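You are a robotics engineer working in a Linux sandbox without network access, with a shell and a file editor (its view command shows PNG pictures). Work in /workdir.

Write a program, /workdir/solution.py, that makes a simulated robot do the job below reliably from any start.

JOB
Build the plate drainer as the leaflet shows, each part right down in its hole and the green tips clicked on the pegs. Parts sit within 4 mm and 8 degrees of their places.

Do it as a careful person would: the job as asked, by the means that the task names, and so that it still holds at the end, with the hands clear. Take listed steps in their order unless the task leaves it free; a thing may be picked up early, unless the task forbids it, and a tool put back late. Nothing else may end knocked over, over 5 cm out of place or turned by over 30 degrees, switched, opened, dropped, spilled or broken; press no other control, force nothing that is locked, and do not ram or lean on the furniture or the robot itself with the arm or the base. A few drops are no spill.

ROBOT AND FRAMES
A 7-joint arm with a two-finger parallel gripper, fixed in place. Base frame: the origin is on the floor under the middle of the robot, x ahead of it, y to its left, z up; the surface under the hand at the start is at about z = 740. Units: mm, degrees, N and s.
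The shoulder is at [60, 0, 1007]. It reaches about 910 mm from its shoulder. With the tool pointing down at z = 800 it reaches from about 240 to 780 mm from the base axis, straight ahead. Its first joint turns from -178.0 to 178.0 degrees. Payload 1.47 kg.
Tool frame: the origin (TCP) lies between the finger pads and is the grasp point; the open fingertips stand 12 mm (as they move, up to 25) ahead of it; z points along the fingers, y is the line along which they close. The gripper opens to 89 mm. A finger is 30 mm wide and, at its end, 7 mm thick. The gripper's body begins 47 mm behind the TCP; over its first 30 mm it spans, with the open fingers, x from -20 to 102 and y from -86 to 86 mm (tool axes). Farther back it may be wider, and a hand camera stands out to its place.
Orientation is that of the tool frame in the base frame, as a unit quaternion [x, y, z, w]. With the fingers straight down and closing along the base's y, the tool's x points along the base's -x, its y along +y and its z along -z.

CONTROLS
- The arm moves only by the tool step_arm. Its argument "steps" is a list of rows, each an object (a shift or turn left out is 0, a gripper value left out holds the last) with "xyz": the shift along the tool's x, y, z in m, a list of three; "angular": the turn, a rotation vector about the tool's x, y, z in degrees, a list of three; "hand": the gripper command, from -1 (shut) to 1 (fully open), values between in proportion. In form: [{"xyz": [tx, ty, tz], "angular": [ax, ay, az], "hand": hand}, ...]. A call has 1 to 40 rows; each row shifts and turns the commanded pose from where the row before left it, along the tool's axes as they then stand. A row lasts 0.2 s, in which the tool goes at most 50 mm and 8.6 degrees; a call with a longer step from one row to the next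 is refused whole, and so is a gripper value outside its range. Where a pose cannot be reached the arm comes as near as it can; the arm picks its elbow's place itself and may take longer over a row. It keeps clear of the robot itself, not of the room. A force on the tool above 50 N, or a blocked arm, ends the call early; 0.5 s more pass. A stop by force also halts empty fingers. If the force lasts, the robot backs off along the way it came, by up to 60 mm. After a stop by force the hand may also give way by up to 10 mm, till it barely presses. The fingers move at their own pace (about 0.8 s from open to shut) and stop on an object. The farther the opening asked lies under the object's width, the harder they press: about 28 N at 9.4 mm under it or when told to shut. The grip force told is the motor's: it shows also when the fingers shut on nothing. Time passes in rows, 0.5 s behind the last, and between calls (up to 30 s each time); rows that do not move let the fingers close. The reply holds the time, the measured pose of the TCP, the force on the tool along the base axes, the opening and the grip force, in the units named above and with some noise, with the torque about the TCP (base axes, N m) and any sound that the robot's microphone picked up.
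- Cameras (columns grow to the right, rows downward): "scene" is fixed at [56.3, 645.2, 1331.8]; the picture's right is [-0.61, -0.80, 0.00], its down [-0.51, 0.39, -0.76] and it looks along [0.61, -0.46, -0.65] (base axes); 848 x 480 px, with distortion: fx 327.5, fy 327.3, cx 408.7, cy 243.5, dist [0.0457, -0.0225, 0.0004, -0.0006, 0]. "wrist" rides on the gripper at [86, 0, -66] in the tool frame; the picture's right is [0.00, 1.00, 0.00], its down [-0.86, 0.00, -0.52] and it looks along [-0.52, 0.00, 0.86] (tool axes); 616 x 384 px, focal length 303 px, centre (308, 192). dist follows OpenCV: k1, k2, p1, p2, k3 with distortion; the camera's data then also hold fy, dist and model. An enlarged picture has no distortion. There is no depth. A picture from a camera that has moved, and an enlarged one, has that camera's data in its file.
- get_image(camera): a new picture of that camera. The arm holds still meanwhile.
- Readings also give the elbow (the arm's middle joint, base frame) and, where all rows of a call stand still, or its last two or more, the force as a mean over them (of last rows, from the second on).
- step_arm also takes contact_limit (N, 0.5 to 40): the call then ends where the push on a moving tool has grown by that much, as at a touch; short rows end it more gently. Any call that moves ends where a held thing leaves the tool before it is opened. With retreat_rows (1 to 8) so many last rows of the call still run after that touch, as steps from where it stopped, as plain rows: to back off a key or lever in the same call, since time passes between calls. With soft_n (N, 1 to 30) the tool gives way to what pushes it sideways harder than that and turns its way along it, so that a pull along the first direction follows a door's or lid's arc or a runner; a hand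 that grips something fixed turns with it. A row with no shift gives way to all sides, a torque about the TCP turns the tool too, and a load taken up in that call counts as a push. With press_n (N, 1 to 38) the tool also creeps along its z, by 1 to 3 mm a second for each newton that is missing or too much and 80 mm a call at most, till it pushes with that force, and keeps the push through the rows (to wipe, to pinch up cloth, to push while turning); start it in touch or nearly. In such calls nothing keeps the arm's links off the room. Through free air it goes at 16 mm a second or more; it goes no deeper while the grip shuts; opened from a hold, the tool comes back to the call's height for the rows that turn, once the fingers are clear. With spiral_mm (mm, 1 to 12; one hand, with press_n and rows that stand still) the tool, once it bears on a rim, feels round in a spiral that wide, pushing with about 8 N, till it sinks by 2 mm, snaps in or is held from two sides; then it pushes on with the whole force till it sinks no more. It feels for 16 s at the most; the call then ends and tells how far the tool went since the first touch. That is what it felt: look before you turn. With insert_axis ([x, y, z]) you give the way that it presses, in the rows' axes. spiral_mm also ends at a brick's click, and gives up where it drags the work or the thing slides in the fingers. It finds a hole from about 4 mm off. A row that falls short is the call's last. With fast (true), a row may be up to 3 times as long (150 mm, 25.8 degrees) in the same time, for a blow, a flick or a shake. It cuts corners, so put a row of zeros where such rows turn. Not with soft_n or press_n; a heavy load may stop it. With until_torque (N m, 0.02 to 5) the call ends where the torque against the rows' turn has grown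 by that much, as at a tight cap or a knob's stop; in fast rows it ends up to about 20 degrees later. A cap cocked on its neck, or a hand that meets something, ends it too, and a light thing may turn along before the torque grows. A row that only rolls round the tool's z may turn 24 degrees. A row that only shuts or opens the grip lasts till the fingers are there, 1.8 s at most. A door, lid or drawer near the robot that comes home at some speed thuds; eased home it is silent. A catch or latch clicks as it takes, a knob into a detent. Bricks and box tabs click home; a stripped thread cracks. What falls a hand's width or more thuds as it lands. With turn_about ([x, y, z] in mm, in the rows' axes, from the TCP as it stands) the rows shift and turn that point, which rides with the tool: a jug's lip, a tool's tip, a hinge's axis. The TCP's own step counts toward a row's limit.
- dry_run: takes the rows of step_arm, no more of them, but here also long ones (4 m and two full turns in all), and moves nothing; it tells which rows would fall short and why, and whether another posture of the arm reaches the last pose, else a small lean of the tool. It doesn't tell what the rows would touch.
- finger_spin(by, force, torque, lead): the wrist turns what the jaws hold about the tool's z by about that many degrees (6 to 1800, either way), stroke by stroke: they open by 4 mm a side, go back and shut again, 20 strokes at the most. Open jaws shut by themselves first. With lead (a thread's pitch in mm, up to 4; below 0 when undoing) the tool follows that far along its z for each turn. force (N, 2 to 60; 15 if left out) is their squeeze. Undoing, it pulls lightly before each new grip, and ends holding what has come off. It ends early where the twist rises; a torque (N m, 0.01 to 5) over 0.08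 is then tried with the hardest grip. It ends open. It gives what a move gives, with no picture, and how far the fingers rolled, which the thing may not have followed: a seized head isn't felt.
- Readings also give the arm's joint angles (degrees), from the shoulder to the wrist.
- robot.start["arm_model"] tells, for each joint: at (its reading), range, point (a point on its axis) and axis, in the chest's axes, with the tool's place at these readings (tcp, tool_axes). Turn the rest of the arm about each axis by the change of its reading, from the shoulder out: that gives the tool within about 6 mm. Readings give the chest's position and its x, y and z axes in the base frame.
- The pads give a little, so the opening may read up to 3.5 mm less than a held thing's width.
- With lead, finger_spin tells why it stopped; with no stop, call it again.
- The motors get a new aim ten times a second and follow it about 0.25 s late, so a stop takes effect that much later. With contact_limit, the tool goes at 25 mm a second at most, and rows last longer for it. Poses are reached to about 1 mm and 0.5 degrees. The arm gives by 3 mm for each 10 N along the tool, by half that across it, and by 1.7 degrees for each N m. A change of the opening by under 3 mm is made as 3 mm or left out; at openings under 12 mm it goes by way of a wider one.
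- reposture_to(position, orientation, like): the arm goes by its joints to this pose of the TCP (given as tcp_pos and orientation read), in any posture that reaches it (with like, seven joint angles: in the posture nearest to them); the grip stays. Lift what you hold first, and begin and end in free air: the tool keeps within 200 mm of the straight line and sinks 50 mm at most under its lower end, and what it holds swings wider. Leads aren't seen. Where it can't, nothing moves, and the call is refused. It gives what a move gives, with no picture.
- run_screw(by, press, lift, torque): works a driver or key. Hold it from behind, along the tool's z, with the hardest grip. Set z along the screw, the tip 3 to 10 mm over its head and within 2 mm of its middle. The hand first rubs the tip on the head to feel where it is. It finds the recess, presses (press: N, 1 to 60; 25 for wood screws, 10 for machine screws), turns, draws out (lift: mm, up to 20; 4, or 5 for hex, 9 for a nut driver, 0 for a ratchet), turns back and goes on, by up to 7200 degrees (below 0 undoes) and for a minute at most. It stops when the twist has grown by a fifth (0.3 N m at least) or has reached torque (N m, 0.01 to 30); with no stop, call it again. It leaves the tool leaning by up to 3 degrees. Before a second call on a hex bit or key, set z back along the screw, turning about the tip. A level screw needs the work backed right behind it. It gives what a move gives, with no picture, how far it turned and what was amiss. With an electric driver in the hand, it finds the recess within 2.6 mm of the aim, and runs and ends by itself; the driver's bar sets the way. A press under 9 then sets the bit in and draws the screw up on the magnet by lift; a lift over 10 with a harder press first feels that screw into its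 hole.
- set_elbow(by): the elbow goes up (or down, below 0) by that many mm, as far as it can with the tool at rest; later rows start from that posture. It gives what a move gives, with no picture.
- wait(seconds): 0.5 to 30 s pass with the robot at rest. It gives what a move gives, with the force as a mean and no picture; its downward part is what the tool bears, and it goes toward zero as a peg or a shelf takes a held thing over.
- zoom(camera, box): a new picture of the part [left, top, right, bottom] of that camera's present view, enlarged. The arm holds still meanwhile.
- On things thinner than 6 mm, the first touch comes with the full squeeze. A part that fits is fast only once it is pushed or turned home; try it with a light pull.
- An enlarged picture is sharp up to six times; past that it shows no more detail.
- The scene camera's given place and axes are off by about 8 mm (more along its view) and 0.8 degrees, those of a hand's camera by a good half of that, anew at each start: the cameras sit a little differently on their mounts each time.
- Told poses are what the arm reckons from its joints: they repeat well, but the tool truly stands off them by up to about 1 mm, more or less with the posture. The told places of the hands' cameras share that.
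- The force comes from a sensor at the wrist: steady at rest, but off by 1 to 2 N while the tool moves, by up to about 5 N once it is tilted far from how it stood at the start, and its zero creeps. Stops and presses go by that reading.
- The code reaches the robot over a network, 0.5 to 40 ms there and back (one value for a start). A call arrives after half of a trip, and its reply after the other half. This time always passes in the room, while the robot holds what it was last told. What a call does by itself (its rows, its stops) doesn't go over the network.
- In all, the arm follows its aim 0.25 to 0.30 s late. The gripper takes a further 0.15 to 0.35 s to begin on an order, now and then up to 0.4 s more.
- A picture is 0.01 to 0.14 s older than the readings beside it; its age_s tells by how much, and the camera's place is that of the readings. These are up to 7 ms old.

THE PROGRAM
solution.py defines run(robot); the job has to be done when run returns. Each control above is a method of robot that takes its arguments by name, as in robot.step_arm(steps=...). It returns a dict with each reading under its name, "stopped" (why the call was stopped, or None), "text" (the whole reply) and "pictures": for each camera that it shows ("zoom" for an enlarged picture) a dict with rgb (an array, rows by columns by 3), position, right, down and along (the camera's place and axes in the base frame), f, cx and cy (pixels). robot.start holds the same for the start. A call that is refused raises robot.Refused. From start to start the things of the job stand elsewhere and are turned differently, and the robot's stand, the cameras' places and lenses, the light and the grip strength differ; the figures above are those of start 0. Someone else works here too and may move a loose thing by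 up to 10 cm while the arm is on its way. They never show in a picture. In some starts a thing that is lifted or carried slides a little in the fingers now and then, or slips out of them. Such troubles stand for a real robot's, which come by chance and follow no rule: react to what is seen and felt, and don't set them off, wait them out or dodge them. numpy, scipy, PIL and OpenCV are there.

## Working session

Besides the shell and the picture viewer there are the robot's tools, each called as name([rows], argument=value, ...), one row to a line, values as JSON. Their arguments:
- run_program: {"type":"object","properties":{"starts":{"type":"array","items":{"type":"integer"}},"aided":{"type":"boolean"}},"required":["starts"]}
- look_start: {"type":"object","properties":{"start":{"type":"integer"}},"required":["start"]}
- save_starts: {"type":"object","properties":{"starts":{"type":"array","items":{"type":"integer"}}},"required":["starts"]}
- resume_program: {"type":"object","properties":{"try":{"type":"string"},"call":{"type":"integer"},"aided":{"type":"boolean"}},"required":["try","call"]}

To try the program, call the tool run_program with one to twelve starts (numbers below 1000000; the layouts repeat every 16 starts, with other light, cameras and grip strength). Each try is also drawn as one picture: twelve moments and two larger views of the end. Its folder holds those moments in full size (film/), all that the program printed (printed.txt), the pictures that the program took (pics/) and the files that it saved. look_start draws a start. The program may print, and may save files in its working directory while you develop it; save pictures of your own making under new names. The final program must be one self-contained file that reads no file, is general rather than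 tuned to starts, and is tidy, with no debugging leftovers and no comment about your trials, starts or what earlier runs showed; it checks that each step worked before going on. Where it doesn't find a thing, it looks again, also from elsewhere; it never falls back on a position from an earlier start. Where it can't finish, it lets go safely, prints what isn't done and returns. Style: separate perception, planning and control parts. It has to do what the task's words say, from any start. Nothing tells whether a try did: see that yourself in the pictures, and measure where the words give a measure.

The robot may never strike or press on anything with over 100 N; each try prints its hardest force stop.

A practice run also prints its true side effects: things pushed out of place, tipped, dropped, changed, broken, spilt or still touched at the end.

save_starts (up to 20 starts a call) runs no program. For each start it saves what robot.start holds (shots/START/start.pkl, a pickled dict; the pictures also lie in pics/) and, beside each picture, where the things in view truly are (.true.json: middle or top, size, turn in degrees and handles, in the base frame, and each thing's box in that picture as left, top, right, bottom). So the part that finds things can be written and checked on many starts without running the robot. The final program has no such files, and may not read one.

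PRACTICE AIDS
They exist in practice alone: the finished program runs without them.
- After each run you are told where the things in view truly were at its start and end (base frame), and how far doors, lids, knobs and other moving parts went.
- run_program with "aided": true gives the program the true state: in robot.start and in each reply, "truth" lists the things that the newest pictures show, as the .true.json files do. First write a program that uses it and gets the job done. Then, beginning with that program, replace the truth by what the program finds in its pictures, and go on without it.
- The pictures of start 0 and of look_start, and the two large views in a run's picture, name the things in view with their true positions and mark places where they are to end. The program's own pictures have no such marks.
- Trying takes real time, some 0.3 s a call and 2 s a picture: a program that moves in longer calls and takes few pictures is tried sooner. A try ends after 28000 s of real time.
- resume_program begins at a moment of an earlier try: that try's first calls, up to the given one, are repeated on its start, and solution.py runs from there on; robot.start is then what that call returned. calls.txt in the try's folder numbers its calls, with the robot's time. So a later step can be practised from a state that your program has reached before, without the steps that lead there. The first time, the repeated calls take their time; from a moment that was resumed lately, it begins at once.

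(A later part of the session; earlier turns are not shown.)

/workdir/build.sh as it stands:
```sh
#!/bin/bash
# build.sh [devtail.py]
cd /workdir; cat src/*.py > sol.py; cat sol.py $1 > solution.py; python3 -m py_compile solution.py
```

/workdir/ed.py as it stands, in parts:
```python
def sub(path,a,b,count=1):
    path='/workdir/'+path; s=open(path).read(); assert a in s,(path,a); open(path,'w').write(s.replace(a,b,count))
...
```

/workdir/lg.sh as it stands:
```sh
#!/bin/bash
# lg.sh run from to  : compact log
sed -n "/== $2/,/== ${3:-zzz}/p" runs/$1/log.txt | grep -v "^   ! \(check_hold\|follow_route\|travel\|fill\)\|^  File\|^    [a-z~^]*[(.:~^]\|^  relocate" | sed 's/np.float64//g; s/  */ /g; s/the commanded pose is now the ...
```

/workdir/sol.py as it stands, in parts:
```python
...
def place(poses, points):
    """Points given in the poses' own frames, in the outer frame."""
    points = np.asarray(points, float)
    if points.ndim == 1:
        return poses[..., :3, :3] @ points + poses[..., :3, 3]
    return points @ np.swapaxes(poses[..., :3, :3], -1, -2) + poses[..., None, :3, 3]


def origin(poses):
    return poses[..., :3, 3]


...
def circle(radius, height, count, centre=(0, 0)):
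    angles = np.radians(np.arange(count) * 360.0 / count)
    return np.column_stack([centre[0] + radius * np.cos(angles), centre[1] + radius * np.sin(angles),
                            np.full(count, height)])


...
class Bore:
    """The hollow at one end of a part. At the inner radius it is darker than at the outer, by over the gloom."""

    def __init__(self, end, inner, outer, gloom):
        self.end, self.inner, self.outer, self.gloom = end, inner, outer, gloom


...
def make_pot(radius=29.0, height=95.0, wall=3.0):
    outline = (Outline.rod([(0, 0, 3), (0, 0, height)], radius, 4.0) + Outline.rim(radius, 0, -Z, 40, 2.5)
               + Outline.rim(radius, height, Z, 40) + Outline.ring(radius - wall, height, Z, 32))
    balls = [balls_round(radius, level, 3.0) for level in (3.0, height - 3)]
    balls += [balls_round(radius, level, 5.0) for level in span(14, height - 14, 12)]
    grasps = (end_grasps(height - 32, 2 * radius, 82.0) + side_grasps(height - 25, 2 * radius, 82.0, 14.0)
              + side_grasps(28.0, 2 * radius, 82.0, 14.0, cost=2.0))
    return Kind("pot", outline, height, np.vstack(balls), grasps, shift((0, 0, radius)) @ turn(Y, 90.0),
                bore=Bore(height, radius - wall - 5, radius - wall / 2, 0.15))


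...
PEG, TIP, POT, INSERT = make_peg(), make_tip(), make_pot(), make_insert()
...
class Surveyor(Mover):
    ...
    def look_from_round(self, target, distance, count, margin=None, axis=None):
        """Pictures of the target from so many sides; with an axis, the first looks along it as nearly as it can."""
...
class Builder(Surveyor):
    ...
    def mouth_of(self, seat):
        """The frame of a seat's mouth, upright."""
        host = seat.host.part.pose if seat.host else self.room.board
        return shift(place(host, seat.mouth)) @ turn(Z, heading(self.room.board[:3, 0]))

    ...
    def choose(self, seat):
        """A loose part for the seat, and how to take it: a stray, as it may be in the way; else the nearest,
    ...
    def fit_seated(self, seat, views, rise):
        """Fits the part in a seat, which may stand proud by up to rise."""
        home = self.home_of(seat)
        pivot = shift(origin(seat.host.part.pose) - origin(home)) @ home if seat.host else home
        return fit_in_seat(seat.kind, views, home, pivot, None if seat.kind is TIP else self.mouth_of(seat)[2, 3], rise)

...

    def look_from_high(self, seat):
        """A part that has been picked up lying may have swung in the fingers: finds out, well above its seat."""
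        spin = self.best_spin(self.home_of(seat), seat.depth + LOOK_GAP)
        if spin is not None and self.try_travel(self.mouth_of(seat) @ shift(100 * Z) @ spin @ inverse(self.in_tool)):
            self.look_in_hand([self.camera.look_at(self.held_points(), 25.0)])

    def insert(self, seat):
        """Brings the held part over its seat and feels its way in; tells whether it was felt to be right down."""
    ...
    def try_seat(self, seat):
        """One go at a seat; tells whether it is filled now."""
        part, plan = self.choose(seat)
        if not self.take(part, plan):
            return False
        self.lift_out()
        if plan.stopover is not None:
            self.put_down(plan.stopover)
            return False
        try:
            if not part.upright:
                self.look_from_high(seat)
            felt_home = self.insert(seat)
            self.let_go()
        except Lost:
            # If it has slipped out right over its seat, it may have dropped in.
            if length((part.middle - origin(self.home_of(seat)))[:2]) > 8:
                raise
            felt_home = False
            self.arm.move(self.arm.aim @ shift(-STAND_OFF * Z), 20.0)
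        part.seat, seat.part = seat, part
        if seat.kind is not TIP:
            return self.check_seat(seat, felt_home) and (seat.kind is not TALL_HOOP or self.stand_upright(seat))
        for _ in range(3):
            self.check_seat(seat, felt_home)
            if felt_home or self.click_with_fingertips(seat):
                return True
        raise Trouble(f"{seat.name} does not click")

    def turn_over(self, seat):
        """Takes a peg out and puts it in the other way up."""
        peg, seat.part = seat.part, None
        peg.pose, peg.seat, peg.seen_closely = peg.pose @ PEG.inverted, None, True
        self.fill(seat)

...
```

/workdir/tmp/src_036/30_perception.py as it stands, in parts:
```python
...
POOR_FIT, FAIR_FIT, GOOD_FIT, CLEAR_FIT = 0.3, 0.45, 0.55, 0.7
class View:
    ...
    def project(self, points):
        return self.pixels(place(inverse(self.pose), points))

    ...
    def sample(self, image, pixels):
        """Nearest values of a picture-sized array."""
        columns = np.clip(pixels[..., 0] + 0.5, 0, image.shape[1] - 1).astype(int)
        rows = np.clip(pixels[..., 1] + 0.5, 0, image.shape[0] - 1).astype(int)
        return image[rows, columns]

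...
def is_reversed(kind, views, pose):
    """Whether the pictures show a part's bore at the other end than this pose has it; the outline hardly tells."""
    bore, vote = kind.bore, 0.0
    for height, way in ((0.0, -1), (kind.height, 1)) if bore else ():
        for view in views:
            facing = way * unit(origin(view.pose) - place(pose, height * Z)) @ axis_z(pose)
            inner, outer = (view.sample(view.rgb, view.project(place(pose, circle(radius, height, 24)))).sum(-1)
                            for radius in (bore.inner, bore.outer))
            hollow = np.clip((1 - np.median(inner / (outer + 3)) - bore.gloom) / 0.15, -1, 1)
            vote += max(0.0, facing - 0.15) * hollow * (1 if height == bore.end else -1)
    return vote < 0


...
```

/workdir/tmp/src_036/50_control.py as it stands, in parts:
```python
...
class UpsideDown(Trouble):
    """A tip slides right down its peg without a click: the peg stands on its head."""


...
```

```bash
cd /workdir && cat src/40_planning.py
```

```text
# =============================================================================
# Planning
# =============================================================================

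STAND_OFF = 70.0
LOOK_GAP = 24.0  # how high a part is held over its seat, for the camera to see both
EASY, AWKWARD, LAST_RESORT = 3.0, 7.0, 35.0


class Kinematics:
    """The arm's joints, to tell beforehand which poses it reaches at ease."""

    def __init__(self, start):
        model, chest = start["arm_model"], pose_from(start["chest axes"], start["chest position"])
        self.zero, self.limits = np.array(model["at"]), np.array(model["range"])
        self.points = place(chest, model["point"])
        self.axes = unit(np.array(model["axis"]) @ chest[:3, :3].T)
        self.home = chest @ pose_from(model["tool_axes"], model["tcp"])
        self.shoulder = self.points[0]

    def forward(self, joints):
        """The tool's poses, and the joints' axes and points."""
        moved, axes, points = np.tile(np.eye(4), (len(joints), 1, 1)), [], []
        for axis, point, angles in zip(self.axes, self.points, (joints - self.zero).T):
            axes.append(moved[:, :3, :3] @ axis)
            points.append(place(moved, point))
            moved = moved @ shift(point) @ turn(axis, angles) @ shift(-point)
        return moved @ self.home, np.stack(axes, 1), np.stack(points, 1)

    def bearing(self, tools):
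        return heading(origin(tools) - self.shoulder)

    def twist(self, tools):
        """How far the hand is turned from having its camera outward."""
        return wrap(yaw_and_lean(tools)[0] - self.bearing(tools))

    def solve(self, tools):
        """Joint angles with the elbow up, the strain of each posture (inf: out of reach), and
        balls round the forearm."""
        joints = np.tile([0.0, 10, 0, 100, 0, 80, 0], (len(tools), 1))
        joints[:, 0], joints[:, 6] = self.bearing(tools), -self.twist(tools)
        for step in range(30):
            poses, axes, points = self.forward(joints)
            miss = np.hstack([(origin(tools) - origin(poses)) / 5, turn_of(tools @ inverse(poses))])
            slopes = np.concatenate([np.radians(np.cross(axes, origin(poses)[:, None] - points)) / 5, axes], 2)
            elbow_up = np.eye(7)[2] * (0.01 if step < 20 else 0.0)
            matrix = slopes @ np.swapaxes(slopes, 1, 2) + np.diag(elbow_up + (0.02 if step < 8 else 0.002))
            change = np.linalg.solve(matrix, slopes @ miss[..., None] - (elbow_up * joints)[..., None])[..., 0]
            joints += change / np.maximum(1, abs(change).max(1, keepdims=True) / 25)
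            joints = np.clip(joints, self.limits[:, 0] + 4, self.limits[:, 1] - 4)
            joints[:, 3] = np.clip(joints[:, 3], 34, 168)
        strain = (np.maximum(0, 55 - joints[:, 3]) / 10 + np.maximum(0, joints[:, 3] - 150) / 10
                  + np.maximum(0, abs(joints[:, 6]) - 110) / 25 + np.maximum(0, abs(joints[:, 4]) - 60) / 40
                  + np.maximum(0, 25 - joints[:, 5]) / 25 + abs(joints[:, 2]) / 40)
        strain[length(miss) > 0.3] = np.inf
        forearm = np.stack([points[:, 4] + (points[:, 3] - points[:, 4]) * share for share in (0, 0.2, 0.4)], 1)
        return joints, strain, forearm


def yaw_and_lean(tools):
    """A tool's orientation as a heading with the fingers down, then a lean (a rotation vector)."""
    lean = swing(-Z, axis_z(tools))
    return heading((turn(-lean) @ tools)[..., :3, 0]), lean


def tool_poses(positions, yaws, leans):
    return shift(positions) @ turn(leans) @ turn(Z, yaws) @ DOWN


def straight(start, goal, step=45.0, spin=None):
    """Poses along a straight way, without the first. The hand turns by spin, else the short way."""
    (yaw, lean), (last_yaw, last_lean) = yaw_and_lean(start), yaw_and_lean(goal)
    spin = wrap(last_yaw - yaw) if spin is None else spin
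    way = origin(goal) - origin(start)
    count = int(max(length(way) / step, (abs(spin) + length(last_lean - lean)) / 8.0)) + 1
    shares = np.arange(1, count + 1)[:, None] / count
    return tool_poses(origin(start) + shares * way, yaw + shares[:, 0] * spin, lean + shares * (last_lean - lean))


def looking_at(target, distances, yaws, tilts):
    """Tool poses that have the target in the middle of what the camera sees beyond the fingers."""
    tools = turn(Z, yaws) @ DOWN @ turn(Y, tilts)
    spots = np.asarray(distances, float)[..., None] * unit(np.array([0, -0.16, 1.0]))
    return shift(target - origin(tools @ CAMERA_IN_TOOL @ shift(spots))) @ tools


def box_edges(boxes, step):
    points = []
    for low, high in boxes:
        grid = lattice(*[span(a, b, step) for a, b in zip(low, high)])
        points.append(grid[(np.isclose(grid, low) | np.isclose(grid, high)).sum(1) >= 2])
    return np.vstack(points)


class Slab:
    """A box-shaped obstacle."""

    def __init__(self, pose, low, high):
        self.pose, self.low, self.high = pose, np.array(low, float), np.array(high, float)

    def distance(self, points):
        return box_distance(place(inverse(self.pose), points), self.low, self.high)

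    def top_at(self, points):
        """The height of its top over or under the points; -inf beside it."""
        local = place(inverse(self.pose), points)[..., :2]
        inside = ((local > self.low[:2]) & (local < self.high[:2])).all(-1)
        return np.where(inside, self.pose[2, 3] + self.high[2], -np.inf)

    def seam(self):
        """Balls along the edges on which it stands, where a thin shadow runs."""
        corners = lattice(*zip(self.low[:2], self.high[:2]), self.low[2:])[[0, 1, 3, 2, 0]]
        return balls_along(place(self.pose, corners), 1.5)


class BoardSlab(Slab):
    """The board, with the recess for the pot, into which a small part may fall."""

    def __init__(self, pose):
        super().__init__(pose, (*-BOARD_HALF, -BOARD_THICKNESS), (*BOARD_HALF, 0))

    def within_recess(self, points):
        """How far the points lie inside the recess's wall and over its floor."""
        local = place(inverse(self.pose), points) - (*POT_SEAT, -HOLE_DEPTH)
        return RECESS_RADIUS - length(local[..., :2]), local[..., 2]

    def distance(self, points):
        return np.maximum(super().distance(points), np.minimum(*self.within_recess(points)))

    def top_at(self, points):
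        return super().top_at(points) - HOLE_DEPTH * (self.within_recess(points)[0] > 0)


class Part:
    """One part: where it is, and the seat it has been put in. A stray has fallen or been moved."""

    def __init__(self, kind, pose, stray=False):
        self.kind, self.pose, self.seat = kind, pose, None
        self.stray, self.seen_closely = stray, False

    @property
    def upright(self):
        return axis_z(self.pose)[2] > 0.9

    @property
    def in_holder(self):
        return self.kind in HELD_UPRIGHT and self.upright

    @property
    def middle(self):
        return place(self.pose, self.kind.middle)

    def balls(self):
        return np.column_stack([place(self.pose, self.kind.balls[:, :3]), self.kind.balls[:, 3]])


def balls_of(parts):
    return np.vstack([np.zeros((0, 4))] + [part.balls() for part in parts])


class Room:
    """What is known of the table and the things on it."""

    def __init__(self, kinematics, level):
        self.kinematics = kinematics
        self.board = None
        self.table_level = level
        self.supports, self.fixtures, self.parts = [], [], []
        self.column = Slab(shift(kinematics.shoulder), (-85, -85, -400), (85, 85, 90))

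    def slabs(self):
        table = Slab(np.eye(4), (-3000, -3000, 0), (3000, 3000, self.table_level))
        return [table, self.column] + self.supports + self.fixtures

    def level_at(self, points):
        """The height of what a thing at these places would rest on."""
        return np.max([slab.top_at(points) for slab in self.supports], axis=0, initial=self.table_level)

    def settled(self, kind, pose):
        """The pose raised out of its support, into which a fit may reach a little."""
        balls = Part(kind, pose).balls()
        depths = self.level_at(balls[:, :3]) - balls[:, 2] + balls[:, 3]
        return shift(depths[depths < 7].max(initial=0) * Z) @ pose

    def laid_flat(self, kind, pose):
        """A hoop's pose made flat on its support, if it is nearly so; else None."""
        centres, middle = place(pose, kind.balls[:, :3]), place(pose, kind.middle)
        levels, normal = self.level_at(centres), pose[:3, 1] * np.sign(pose[2, 1])
        level = levels.max()
        if (levels > level - 1).mean() < 0.65 or abs(centres[:, 2] - level - WIRE / 2).max() > 8:
            return None
        return shift((*middle[:2], level + WIRE / 2)) @ turn(swing(normal, Z)) @ shift(-middle) @ pose

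    def spots(self, centre, radius, step):
        """Places round the centre at which a thing may rest; near a step, on both levels."""
        offsets = lattice(span(-radius, radius, step), span(-radius, radius, step), [0])
        spots = centre + offsets[length(offsets) <= radius]
        levels = self.level_at(spots + circle(step + 4, 0, 6)[:, None])
        low, high = (np.column_stack([spots[:, :2], level]) for level in (levels.min(0), levels.max(0)))
        return np.vstack([low, high[high[:, 2] > low[:, 2]]])

    def perches(self):
        """Poses of a tip that hangs cocked on the top of a seated peg."""
        tops = [part.pose @ shift((PEG.height - 4) * Z) for part in self.parts if part.seat and part.kind is PEG]
        near, leans = (-4, 0, 4), span(-45, 45, 15)
        return np.reshape([variants(top, top, near, near, near, leans, leans) for top in tops], (-1, 4, 4))

    def roominess(self, spots, but):
        """How far round each spot the ground is level and bare. The table ends soon behind the mat's near side."""
        balls = self.balls(but)
        gaps = [(length(spots[:, None, :2] - balls[:, :2]) - balls[:, 3]).min(1, initial=np.inf)]
        gaps += [slab.distance(spots + 10 * Z) for slab in self.fixtures]
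        gaps += [abs(box_distance(place(inverse(slab.pose), spots)[:, :2], slab.low[:2], slab.high[:2]))
                 for slab in self.supports]
        return np.min(gaps + [place(inverse(self.supports[0].pose), spots)[:, 0] + MAT_HALF[0]], axis=0)

    def move_board(self, pose):
        """The board has been pushed, and with it all that is seated."""
        for part in self.parts:
            if part.seat:
                part.pose = pose @ inverse(self.board) @ part.pose
        self.board = self.supports[1].pose = pose

    def is_taken(self, kind, pose):
        """Whether a part at this pose would lie in a known one that it could be mistaken for."""
        balls = Part(kind, pose).balls()
        others = balls_of(part for part in self.parts if kind.colour in (None, part.kind.colour))
        gaps = length(balls[:, None, :3] - others[:, :3]) - balls[:, 3:] - others[:, 3]
        return (gaps < -4).any() or (gaps < 3).any(1).mean() > 0.5

    def balls(self, but=None):
        return balls_of(part for part in self.parts if part is not but)

    def hand_clearance(self, tools, opening, but=None):
        """The least gap between the hand and everything else. All but the pads count 3 mm larger."""
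        boxes = np.concatenate([finger_boxes(opening), BODY_BOXES])
        boxes[2:] += np.array([[-3.0], [3.0]])
        points = place(tools, np.vstack([box_edges(boxes[:2], 8.0), box_edges(boxes[2:], 40.0)]))
        gaps = np.min([slab.distance(points).min(-1) for slab in self.slabs()], axis=0)
        balls = self.balls(but)
        balls = balls[length(balls[:, None, :3] - origin(tools)).min(1) < 220]
        if len(balls):
            local = place(inverse(tools), balls[:, :3])
            for low, high in boxes:
                gaps = np.minimum(gaps, (box_distance(local, low, high) - balls[:, 3]).min(-1))
        return gaps

    def ball_clearance(self, centres, radii, but=None):
        """The least gap between each set of balls and everything else."""
        gaps = np.min([(slab.distance(centres) - radii).min(-1) for slab in self.slabs()], axis=0)
        balls = self.balls(but)
        for index, some in enumerate(centres):
            near = balls[length(balls[:, :3] - some.mean(0)) < 150]
            if len(near):
                gaps[index] = min(gaps[index], ((length(near[:, None, :3] - some) - radii).T - near[:, 3]).min())
        return gaps

    def clearance(self, tools, opening, held, in_tool):
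        """The least gap between the hand, with the part that it may hold, and everything else."""
        gaps = self.hand_clearance(tools, opening, held)
        if held:
            centres = place(tools @ in_tool, held.kind.balls[:, :3])
            gaps = np.minimum(gaps, self.ball_clearance(centres, held.kind.balls[:, 3], held))
        return gaps

    def hides(self, point, tools, but):
        """For each tool pose, whether something stands between the camera and the point."""
        sights = point + span(0.1, 0.9, 0.05)[:, None] * (origin(tools @ CAMERA_IN_TOOL) - point)[:, None]
        return self.ball_clearance(sights, 5.0, but) < 0

    def arm_strain(self, tools, but=None):
        """The cost of holding the tool there: inf if it is out of reach or the forearm hits something."""
        _, strain, forearm = self.kinematics.solve(tools)
        strain[self.ball_clearance(forearm, 55.0, but) < 5] = np.inf
        return strain

    def costs(self, ways, opening, but=None, least=0.8):
        """The cost of each way, given as a few tool poses that must all be free and in reach."""
        costs = np.where((axis_z(ways[:, 0])[:, 2] < 0.1) & (abs(self.kinematics.twist(ways[:, 0])) < 165),
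                         0.0, np.inf)
        for stage in range(ways.shape[1]):
            open_ = np.isfinite(costs)
            if open_.any():
                gaps = self.hand_clearance(shift(1.5 * Z) @ ways[open_, stage], opening, but)
                costs[open_] += np.where(gaps < least, np.inf, np.maximum(0, 8 - gaps) / 8)
        open_ = np.isfinite(costs)
        if open_.any():
            strain = self.arm_strain(ways[open_].reshape(-1, 4, 4), but)
            costs[open_] += strain.reshape(-1, ways.shape[1]).max(1)
        return costs

    def way_out(self, tool, opening, held, in_tool):
        """The shift that draws a part out of its holder, or from among what it lies in, so that it can be lifted."""
        if held.in_holder:
            return 30 * axis_z(held.pose)

        def freedom(way):
            path = np.vstack([span(0.1, 1, 0.07)[:, None] * way, way + np.outer(span(6, 90, 6), Z)])
            return min(0.5, self.clearance(shift(path) @ tool, opening, held, in_tool).min()) - length(way[:2]) / 100

        if freedom(30 * Z) > 0:
            return 30 * Z
        directions = np.vstack([circle(1, 1.5, 8), circle(1, 0.4, 12), np.outer((1, -1), axis_z(held.pose))])
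        return max([30 * Z] + [reach * way for way in unit(directions) for reach in (25, 50, 90) if way[2] > -0.1],
                   key=freedom)

    def route(self, start, twist, goal, opening, held=None, in_tool=None):
        """The lowest free way from start to goal, as legs of tool poses; or None."""
        kinematics = self.kinematics
        spin = kinematics.twist(goal) - twist + wrap(kinematics.bearing(goal) - kinematics.bearing(start))

        def raised(pose, level, inward):
            toward = (kinematics.shoulder - origin(pose)) * (1, 1, 0)
            return shift(Z * max(0, level - pose[2, 3]) + unit(toward) * inward * (length(toward) > 550)) @ pose

        at_ends = self.clearance(np.stack([start, goal]), opening, held, in_tool)
        levels = min(start[2, 3], goal[2, 3]) + np.arange(0, 330, 30)
        # Away from the two ends the gap has to widen: briskly, if there is such a way.
        for widening, level, inward in lattice((0.2, 0.02), levels, (0, 90)):
            first, last = raised(start, level, inward), raised(goal, level, inward)
            poses = np.concatenate([straight(start, first, 12.0), straight(first, last, 20.0, spin),
                                    straight(last, goal, 12.0)])
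            ways = length(origin(poses) - origin(np.stack([start, goal]))[:, None])
            slack = 0.5 if widening > 0.1 else np.maximum(0.5, at_ends - 2)
            needed = np.minimum(12, ((at_ends - slack)[:, None] + widening * ways).min(0))
            ahead = (ways[0] > 70) & (abs(kinematics.twist(poses)) < 165)
            if ((self.clearance(poses, opening, held, in_tool) >= needed).all()
                    and np.isfinite(self.arm_strain(np.r_[poses[ahead][::2], [goal]], held)).all()):
                legs = [straight(start, first), straight(first, last, spin=spin), straight(last, goal)]
                return [leg for leg, (a, b) in zip(legs, ((start, first), (first, last), (last, goal)))
                        if not np.allclose(a, b)]
        return None

    def viewpoint(self, tool, target, distance, opening, earlier=(), axis=None):
        """A tool pose from which the camera sees the target: near the present one, but from
        another direction than the earlier ones, and along the axis if there is one."""
        yaws, tilts, ranges = lattice(np.arange(0, 360, 20), (-30, -15, 0, 15, 30), (distance, distance + 70)).T
        tools = looking_at(target, ranges, yaws, tilts)
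        sights = target - origin(tools @ CAMERA_IN_TOOL)
        costs = (self.costs(tools[:, None], opening, least=25.0) + (ranges - distance) / 70
                 + abs(self.kinematics.twist(tools) - self.kinematics.twist(tool)) / 120 + abs(tilts - 5) / 60)
        for eye in earlier:
            costs += np.maximum(0, 35 - angle_between(sights, target - eye)) / 6
        if axis is not None:
            costs += 15 * np.maximum(0, 0.7 - abs(unit(sights) @ axis))
        return tools[costs.argmin()] if np.isfinite(costs.min()) else None


class Plan:
    """How a part is picked up; with a stopover, it is put down there to be taken anew."""

    def __init__(self, cost=np.inf, grasp=None, tool=None):
        self.cost, self.grasp, self.tool, self.stopover = cost, grasp, tool, None


class Planner:
    """Chooses how to hold one part; it shuns the tool poses at which picking up has failed."""

    def __init__(self, room, part, failed=()):
        self.room, self.part, self.failed, self.known = room, part, failed, {}

    def hold(self, pose, grasp, lift=40.0, least=0.8):
        """The cheapest way to have the part at that pose in this grasp, lift included."""
        key = (pose.tobytes(), grasp)
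            room, kind = self.room, self.part.kind
            tools = pose @ kind.spins @ grasp.pose
            ways = np.stack([tools, tools @ shift(-35 * Z), tools @ shift(-STAND_OFF * Z), shift(lift * Z) @ tools], 1)
            costs = room.costs(ways, grasp.opening, self.part, least)
            for tool in self.failed:
                miss = inverse(tool) @ tools
                costs += 3.0 * ((length(origin(miss)) < 12) & (length(turn_of(miss)) < 25))
            for foot in place(pose, kind.feet) + (lift - LOOK_GAP) * Z:
                costs += 1.0 * room.hides(foot, ways[:, 3], self.part)
            if kind is TIP:
                costs += 3.0 * room.hides(place(pose, kind.middle), ways[:, 2], self.part)
            self.known[key] = Plan(costs.min(), grasp, tools[costs.argmin()])

    def carry(self, start, goal, lift=40.0, seating=False):
        """The cheapest grasp that suits both poses."""
        best = Plan()
        for grasp in self.part.kind.grasps:
            cost = grasp.cost + seating * grasp.poor_view
            if cost < best.cost:
                pick = self.hold(start, grasp)
                if cost + pick.cost < best.cost:
                    cost += pick.cost + self.hold(goal, grasp, lift).cost
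                    best = Plan(cost, grasp, pick.tool) if cost < best.cost else best
        return best

    def free_spots(self, roomy):
        """A few places on the mat or beyond its ends: in easy reach, and if possible so many mm clear all round."""
        room, mat = self.room, self.room.supports[0]
        spots = place(mat.pose, lattice(span(-120, 120, 12), span(-600, 600, 12), [0]))
        spots[:, 2] = room.level_at(spots)
        spots = spots[spots[:, 2] < mat.pose[2, 3] + 1]
        reach = length((spots - room.kinematics.shoulder)[:, :2])
        costs = (abs(reach - 500) / 100 + length(spots - self.part.middle) / 600
                 + np.maximum(0, roomy - room.roominess(spots, self.part)) / 10)
        for _ in range(5):
            spot = spots[costs.argmin()]
            costs[length(spots - spot) < 110] = np.inf
            yield spot

    def resting_on(self, spot, poses):
        """The poses, shifted to rest with their lowest point on the spot, as far as it has room for them."""
        kind = self.part.kind
        for pose in poses:
            lowest = (place(pose, kind.balls[:, :3])[:, 2] - kind.balls[:, 3]).min()
            pose = shift(spot - (*place(pose, kind.middle)[:2], lowest)) @ pose
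            if (self.room.roominess(place(pose, kind.balls[:, :3]), self.part) > kind.balls[:, 3] + 3).all():
                yield pose

    def asides(self, pose):
        """Poses on free spots for a part that hangs at that pose, and may topple when it is let go."""
        for spot in self.free_spots(self.part.kind.height):
            yield from self.resting_on(spot, turn(Z, (0, 60, -60, 120, -120)) @ pose)

    def plan(self, home, lift):
        part, kind = self.part, self.part.kind
        best = self.carry(part.pose, home, lift, seating=True)
        stances = [kind.standing] * (kind not in HELD_UPRIGHT) + list(turn(Z, np.arange(0, 360, 45)) @ kind.lying)
        for index, spot in enumerate(self.free_spots(kind.size + 5)):
            if best.cost < (2.5 if index else 1) * AWKWARD:
                break
            for stopover in self.resting_on(spot, stances):
                cost = self.carry(stopover, home, lift, seating=True).cost
                if cost < best.cost - AWKWARD / 2:
                    # Fingers that reach under a thin part have to let go of it a little above the mat.
                    stopover = shift((0, 0, 0 if kind.round else 9)) @ stopover
                    first = self.carry(part.pose, stopover)
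                    if cost + first.cost < best.cost:
                        best, first.stopover = first, stopover
                        best.cost += cost
        # Wherever it topples from a free spot, it will be easier to take than here.
        for stopover in self.asides(part.pose) if best.grasp is None else ():
            best = self.carry(part.pose, stopover)
            if best.grasp:
                best.stopover, best.cost = stopover, best.cost + LAST_RESORT
                break
        return best
```

```bash
cd /workdir && W=150 ./lg.sh 036_start118 'hoop 5' 'hoop 6' | head -12; sed -n 80,100p src/50_control.py; cat > tmp/e82.py <<'P'
from ed import *
sub(V,'''            inner, outer = (view.sample(view.rgb, view.project(place(pose, circle(radius, height, 24)))).sum(-1)
                            for radius in (bore.inner, bore.outer))
            hollow = np.clip((1 - np.median(inner / (outer + 3)) - bore.gloom) / 0.15, -1, 1)
''','''            rim, *inside = (view.sample(view.rgb, view.project(place(pose, circle(radius, height, 24)))).sum(-1)
                            for radius in (bore.outer, bore.inner, bore.inner * 2 / 3, bore.inner / 3))
            hollow = np.clip((1 - np.percentile(inside, 15) / (np.median(rim) + 3) - bore.gloom) / 0.15, -1, 1)
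''')
sub(K,'''At the inner radius it is darker than at the outer, by over the gloom."""''','''Within the inner radius it gets darker than at the outer, by over the gloom."""''')
sub(K,'''radius - wall / 2, 0.15))''','''radius - wall / 2, 0.22))''')
sub(C,'''    """A tip slides right down its peg without a click: the peg stands on its head."""''','''    """The peg or the pot that is to take a part stands on its head."""''')
sub(B,'''    def look_from_high(self, seat):
''','''    def check_pot(self, seat):
        """Looks from above whether the pot is open for its insert."""
        pot = seat.host.part
        views = self.look_from_round(origin(self.mouth_of(seat)), 250, 1, 45, Z)
        fit = self.fit_seated(seat.host, views, 0) if views else None
        if fit and fit.quality > POOR_FIT and is_reversed(POT, views, fit.pose):
            raise UpsideDown(f"the {pot.kind.name} stands on its head")

    def look_from_high(self, seat):
''')
sub(B,'''        part, plan = self.choose(seat)
        if not self.take''','''        if seat.kind is INSERT:
            self.check_pot(seat)
        part, plan = self.choose(seat)
        if not self.take''')
sub(B,'''        """Takes a peg out and puts it in the other way up."""
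        peg, seat.part = seat.part, None
        peg.pose, peg.seat, peg.seen_closely = peg.pose @ PEG.inverted, None, True
''','''        """Takes a part out and puts it in the other way up."""
        part, seat.part = seat.part, None
        part.pose, part.seat, part.seen_closely = part.pose @ part.kind.inverted, None, True
''')
sub(B,'''        pot = seat.host.part
''','')
sub(B,'''f"the {pot.kind.name} stands on its head"''','''"the pot stands on its head"''')
P
python3 tmp/e82.py; grep -n "_FIT" src/30_perception.py | head -3; python3 mkdev.py resume=036_start112:insert
```

```text
== hoop 5 t 525.4 # 369
 plan 1.1 lean 20 twist 144 grasp 1 stop None cpu 0.3
 confirm q 0.82 moved [ 0.31 0.41 -0.05] tilt 0.4
 #377 541.1 ['stopped in row 3: the held thing left the tool; '] [159.4, 602.1, 987.4] [0.0, 0.7, -0.3] 0.0
 ! try_travel Lost('the low hoop was lost')
 hunt low hoop [-11. 212. 123.]
 strays 5 [(0.79, -11, 193, -3, 80, ''), (0.38, -9, 192, 16, 113, ''), (0.35, -5, 182, 30, 141, '')]
 inspect 0.85 [-10. 193. -1.] [ 0.13 -0.98 0.16] 
 -> low hoop [-10. 193. -1.] 81 missing 0 
 plan 14.1 lean 6 twist 62 grasp 76 stop [-128. 229. -14.] cpu 9.6
 confirm q 1.02 moved [-1.31 0.56 0. ] tilt 80.8
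 inhand q 0.93 foot [-1.2 0.75 4.42] rot [7.31 2.24 1.74] w 6.0
        return self.opening


class Lost(Trouble):
    """A part isn't where it was thought to be."""

    def __init__(self, part):
        super().__init__(f"the {part.kind.name} was lost")
        self.part = part


class UpsideDown(Trouble):
    """A tip slides right down its peg without a click: the peg stands on its head."""


class Mover:
    """Moves the hand through the room, with or without a part in it."""

    def __init__(self, robot):
        self.arm = Arm(robot)
        self.kinematics = Kinematics(robot.start)
5:POOR_FIT, FAIR_FIT, GOOD_FIT, CLEAR_FIT = 0.3, 0.45, 0.55, 0.7
586:    if scores[filled].max(1).mean() < GOOD_FIT:
call 512
```

resume_program(try="036_start112", call=512)

```text
start 112: the program ran to its end; ended at 929 s after 69 calls; force stops 0; side effects: none; picture: runs/037_start112/film.png
truly, at the start (base frame, mm): tall plate hoop middle [490.0, 559.0, 804.0], turned -90.0 degrees; tall plate hoop middle [490.0, 493.0, 804.0], turned -90.0 degrees; tall plate hoop middle [490.0, 460.0, 804.0], turned -90.0 degrees; tall plate hoop middle [490.0, 394.0, 804.0], turned -90.0 degrees; low saucer hoop middle [490.0, 522.0, 788.0], turned -90.0 degrees; low saucer hoop middle [490.0, 423.0, 788.0], turned -90.0 degrees; low saucer hoop middle [490.0, 357.0, 788.0], turned -90.0 degrees; glass peg middle [445.0, -80.0, 807.0], turned -90.0 degrees; glass peg middle [445.0, -136.0, 807.0], turned -90.0 degrees; glass peg middle [445.0, -192.0, 807.0], turned -90.0 degrees; glass peg middle [445.0, -248.0, 807.0], turned -90.0 degrees; cutlery pot middle [726.0, -226.0, 768.0], turned 90.0 degrees; pot drain insert middle [565.0, -230.0, 809.0], turned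 33.0 degrees; peg tip middle [302.0, -67.0, 751.0], turned -9.0 degrees; peg tip middle [304.0, -163.0, 751.0], turned 109.0 degrees; peg tip middle [368.0, -226.0, 761.0], turned 91.0 degrees
truly, at the end (base frame, mm): tall plate hoop middle [460.0, 200.0, 812.0], turned -90.0 degrees; tall plate hoop middle [461.0, 230.0, 812.0], turned -90.0 degrees; tall plate hoop middle [460.0, 260.0, 812.0], turned -90.0 degrees; tall plate hoop middle [461.0, 290.0, 812.0], turned -90.0 degrees; low saucer hoop middle [461.0, 110.0, 796.0], turned -90.0 degrees; low saucer hoop middle [461.0, 140.0, 796.0], turned -90.0 degrees; low saucer hoop middle [461.0, 170.0, 796.0], turned 90.0 degrees; glass peg middle [568.0, 265.0, 815.0], turned -56.0 degrees; glass peg middle [568.0, 185.0, 815.0], turned -179.0 degrees; glass peg middle [568.0, 105.0, 815.0], turned 169.0 degrees; glass peg middle [569.0, 25.0, 815.0], turned 164.0 degrees; cutlery pot middle [460.0, 29.0, 805.0], turned 34.0 degrees; pot drain insert middle [460.0, 29.0, 821.0], turned 59.0 degrees; peg tip middle [568.0, 265.0, 872.0], turned 75.0 degrees; peg tip middle [568.0, 185.0, 872.0], turned 121.0 degrees; peg tip middle [568.0, 105.0, 872.0], turned 2.0 degrees
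The plate drainer is built.  pot {'press 4 ': 2, 'check q': 6}
cpu 17 calls 69
```

```bash
cd /workdir && W=170 ./lg.sh 037_start112 'insert' | head -40
```

```text
== insert t 810.8 # 1
 check q 0.60 off [ 0.48 -0.59 0.04] tilt 1.0
== pot t 812.7 # 3
 plan 10.8 lean 75 twist 87 grasp 28 stop [ 52. -240. 3.] cpu 7.2
 confirm q 0.69 moved [2.3 4.35 0.09] tilt 179.3
 inhand q 0.74 foot [-2.09 -0.6 0.63] rot [-0.13 -2.46 -0.49] w 57.2
 inspect 0.62 [ 56. -241. 3.] [-1. 0.03 0. ] 
 plan 3.5 lean 33 twist 6 grasp 7 stop None cpu 0.5
 confirm q 0.96 moved [0.62 0.84 0.17] tilt 89.7
 inhand q 0.84 foot [-2.11 0.11 2.34] rot [-0.28 -0.42 0.49] w 58.0
 inhand q 0.85 foot [ 0.35 0.15 -0.31] rot [-0.16 0.58 0.26] w 58.0
 mouth q 0.19 [0. 0. 0.] tilt 0.0
 press 4 #37 from [[0.9, 0.2, 2.5]] to [[-0.1, 1.8, -10.2]] F [0.4, 2.7, 0.1] dt 4.4
 press 8 #38 from [[-0.1, 1.8, -10.2]] to [[-0.1, 1.7, -17.0]] F [0.6, 2.9, 5.9] dt 2.4
 press 2.6 #40 from [[-0.1, 1.7, -17.0]] to [[-0.2, 1.7, -17.0]] F [-0.5, 3.5, 3.2] dt 3.9
 check q 0.66 off [ 0.35 1.08 -0. ] tilt 1.0
 check q 0.90 off [0.37 1.22 1.36] tilt 1.0
 check q 0.84 off [ 0.23 -0.88 -0.05] tilt 0.7
 plan 0.0 lean 0 twist 43 grasp 0 stop None cpu 0.2
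 reposture [107.4, 25.5, -118.7] -> [3.9, -9.4, -0.2]
 confirm q 0.72 moved [-1.42 -0.72 -0.05] tilt 0.6
 inhand q 0.71 foot [ 1.35 0.54 -1.47] rot [-0.22 0.61 -0. ] w 15.6
 mouth q 0.46 [ 0.33 -3.75 -1.35] tilt 0.6
 press 4 #62 from [[-0.0, -0.5, 2.8]] to [[0.4, -0.5, -11.4]] F [-0.1, 0.8, -0.3] dt 2.2
 press 8 #64 from [[-1.0, 0.4, -84.0]] to [[1.4, 0.2, -88.5]] F [-1.2, 1.3, 7.2] dt 2.2
 press 2.6 #65 from [[1.4, 0.2, -88.5]] to [[0.2, 0.1, -88.4]] F [0.7, 0.4, 2.4] dt 1.9
 check q 0.60 off [ 0.25 0.72 -0.01] tilt 0.6
 check q 0.74 off [-0.77 -0.18 -3.45] tilt 0.6
The plate drainer is built.
```

View /workdir/runs/037_start112/film.png

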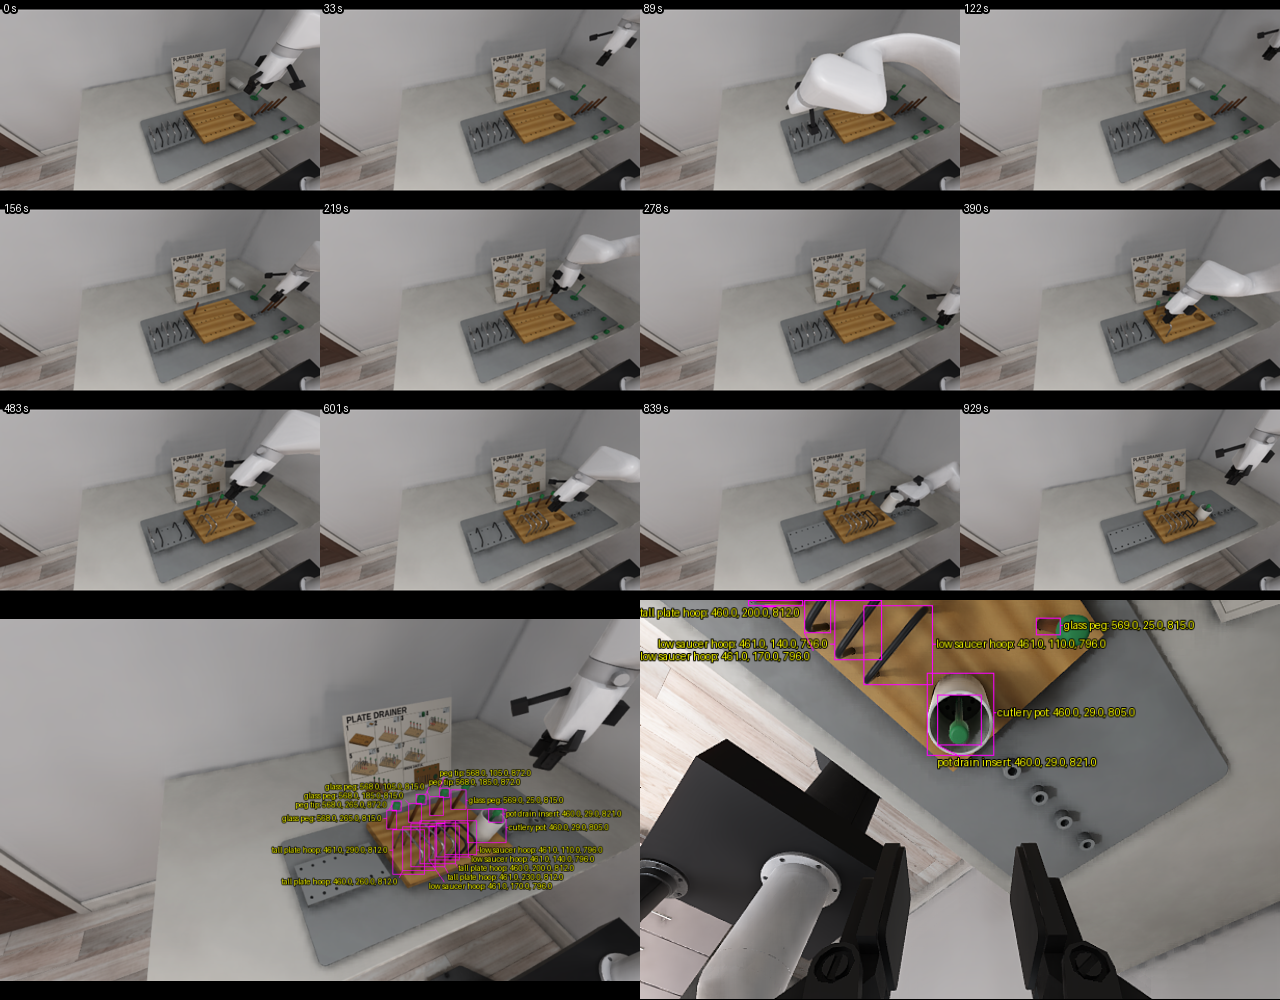

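```bash
cd /workdir && python3 mkdev.py && rm -rf tmp/src_038 && cp -r src tmp/src_038
```

```text
(no output)
```

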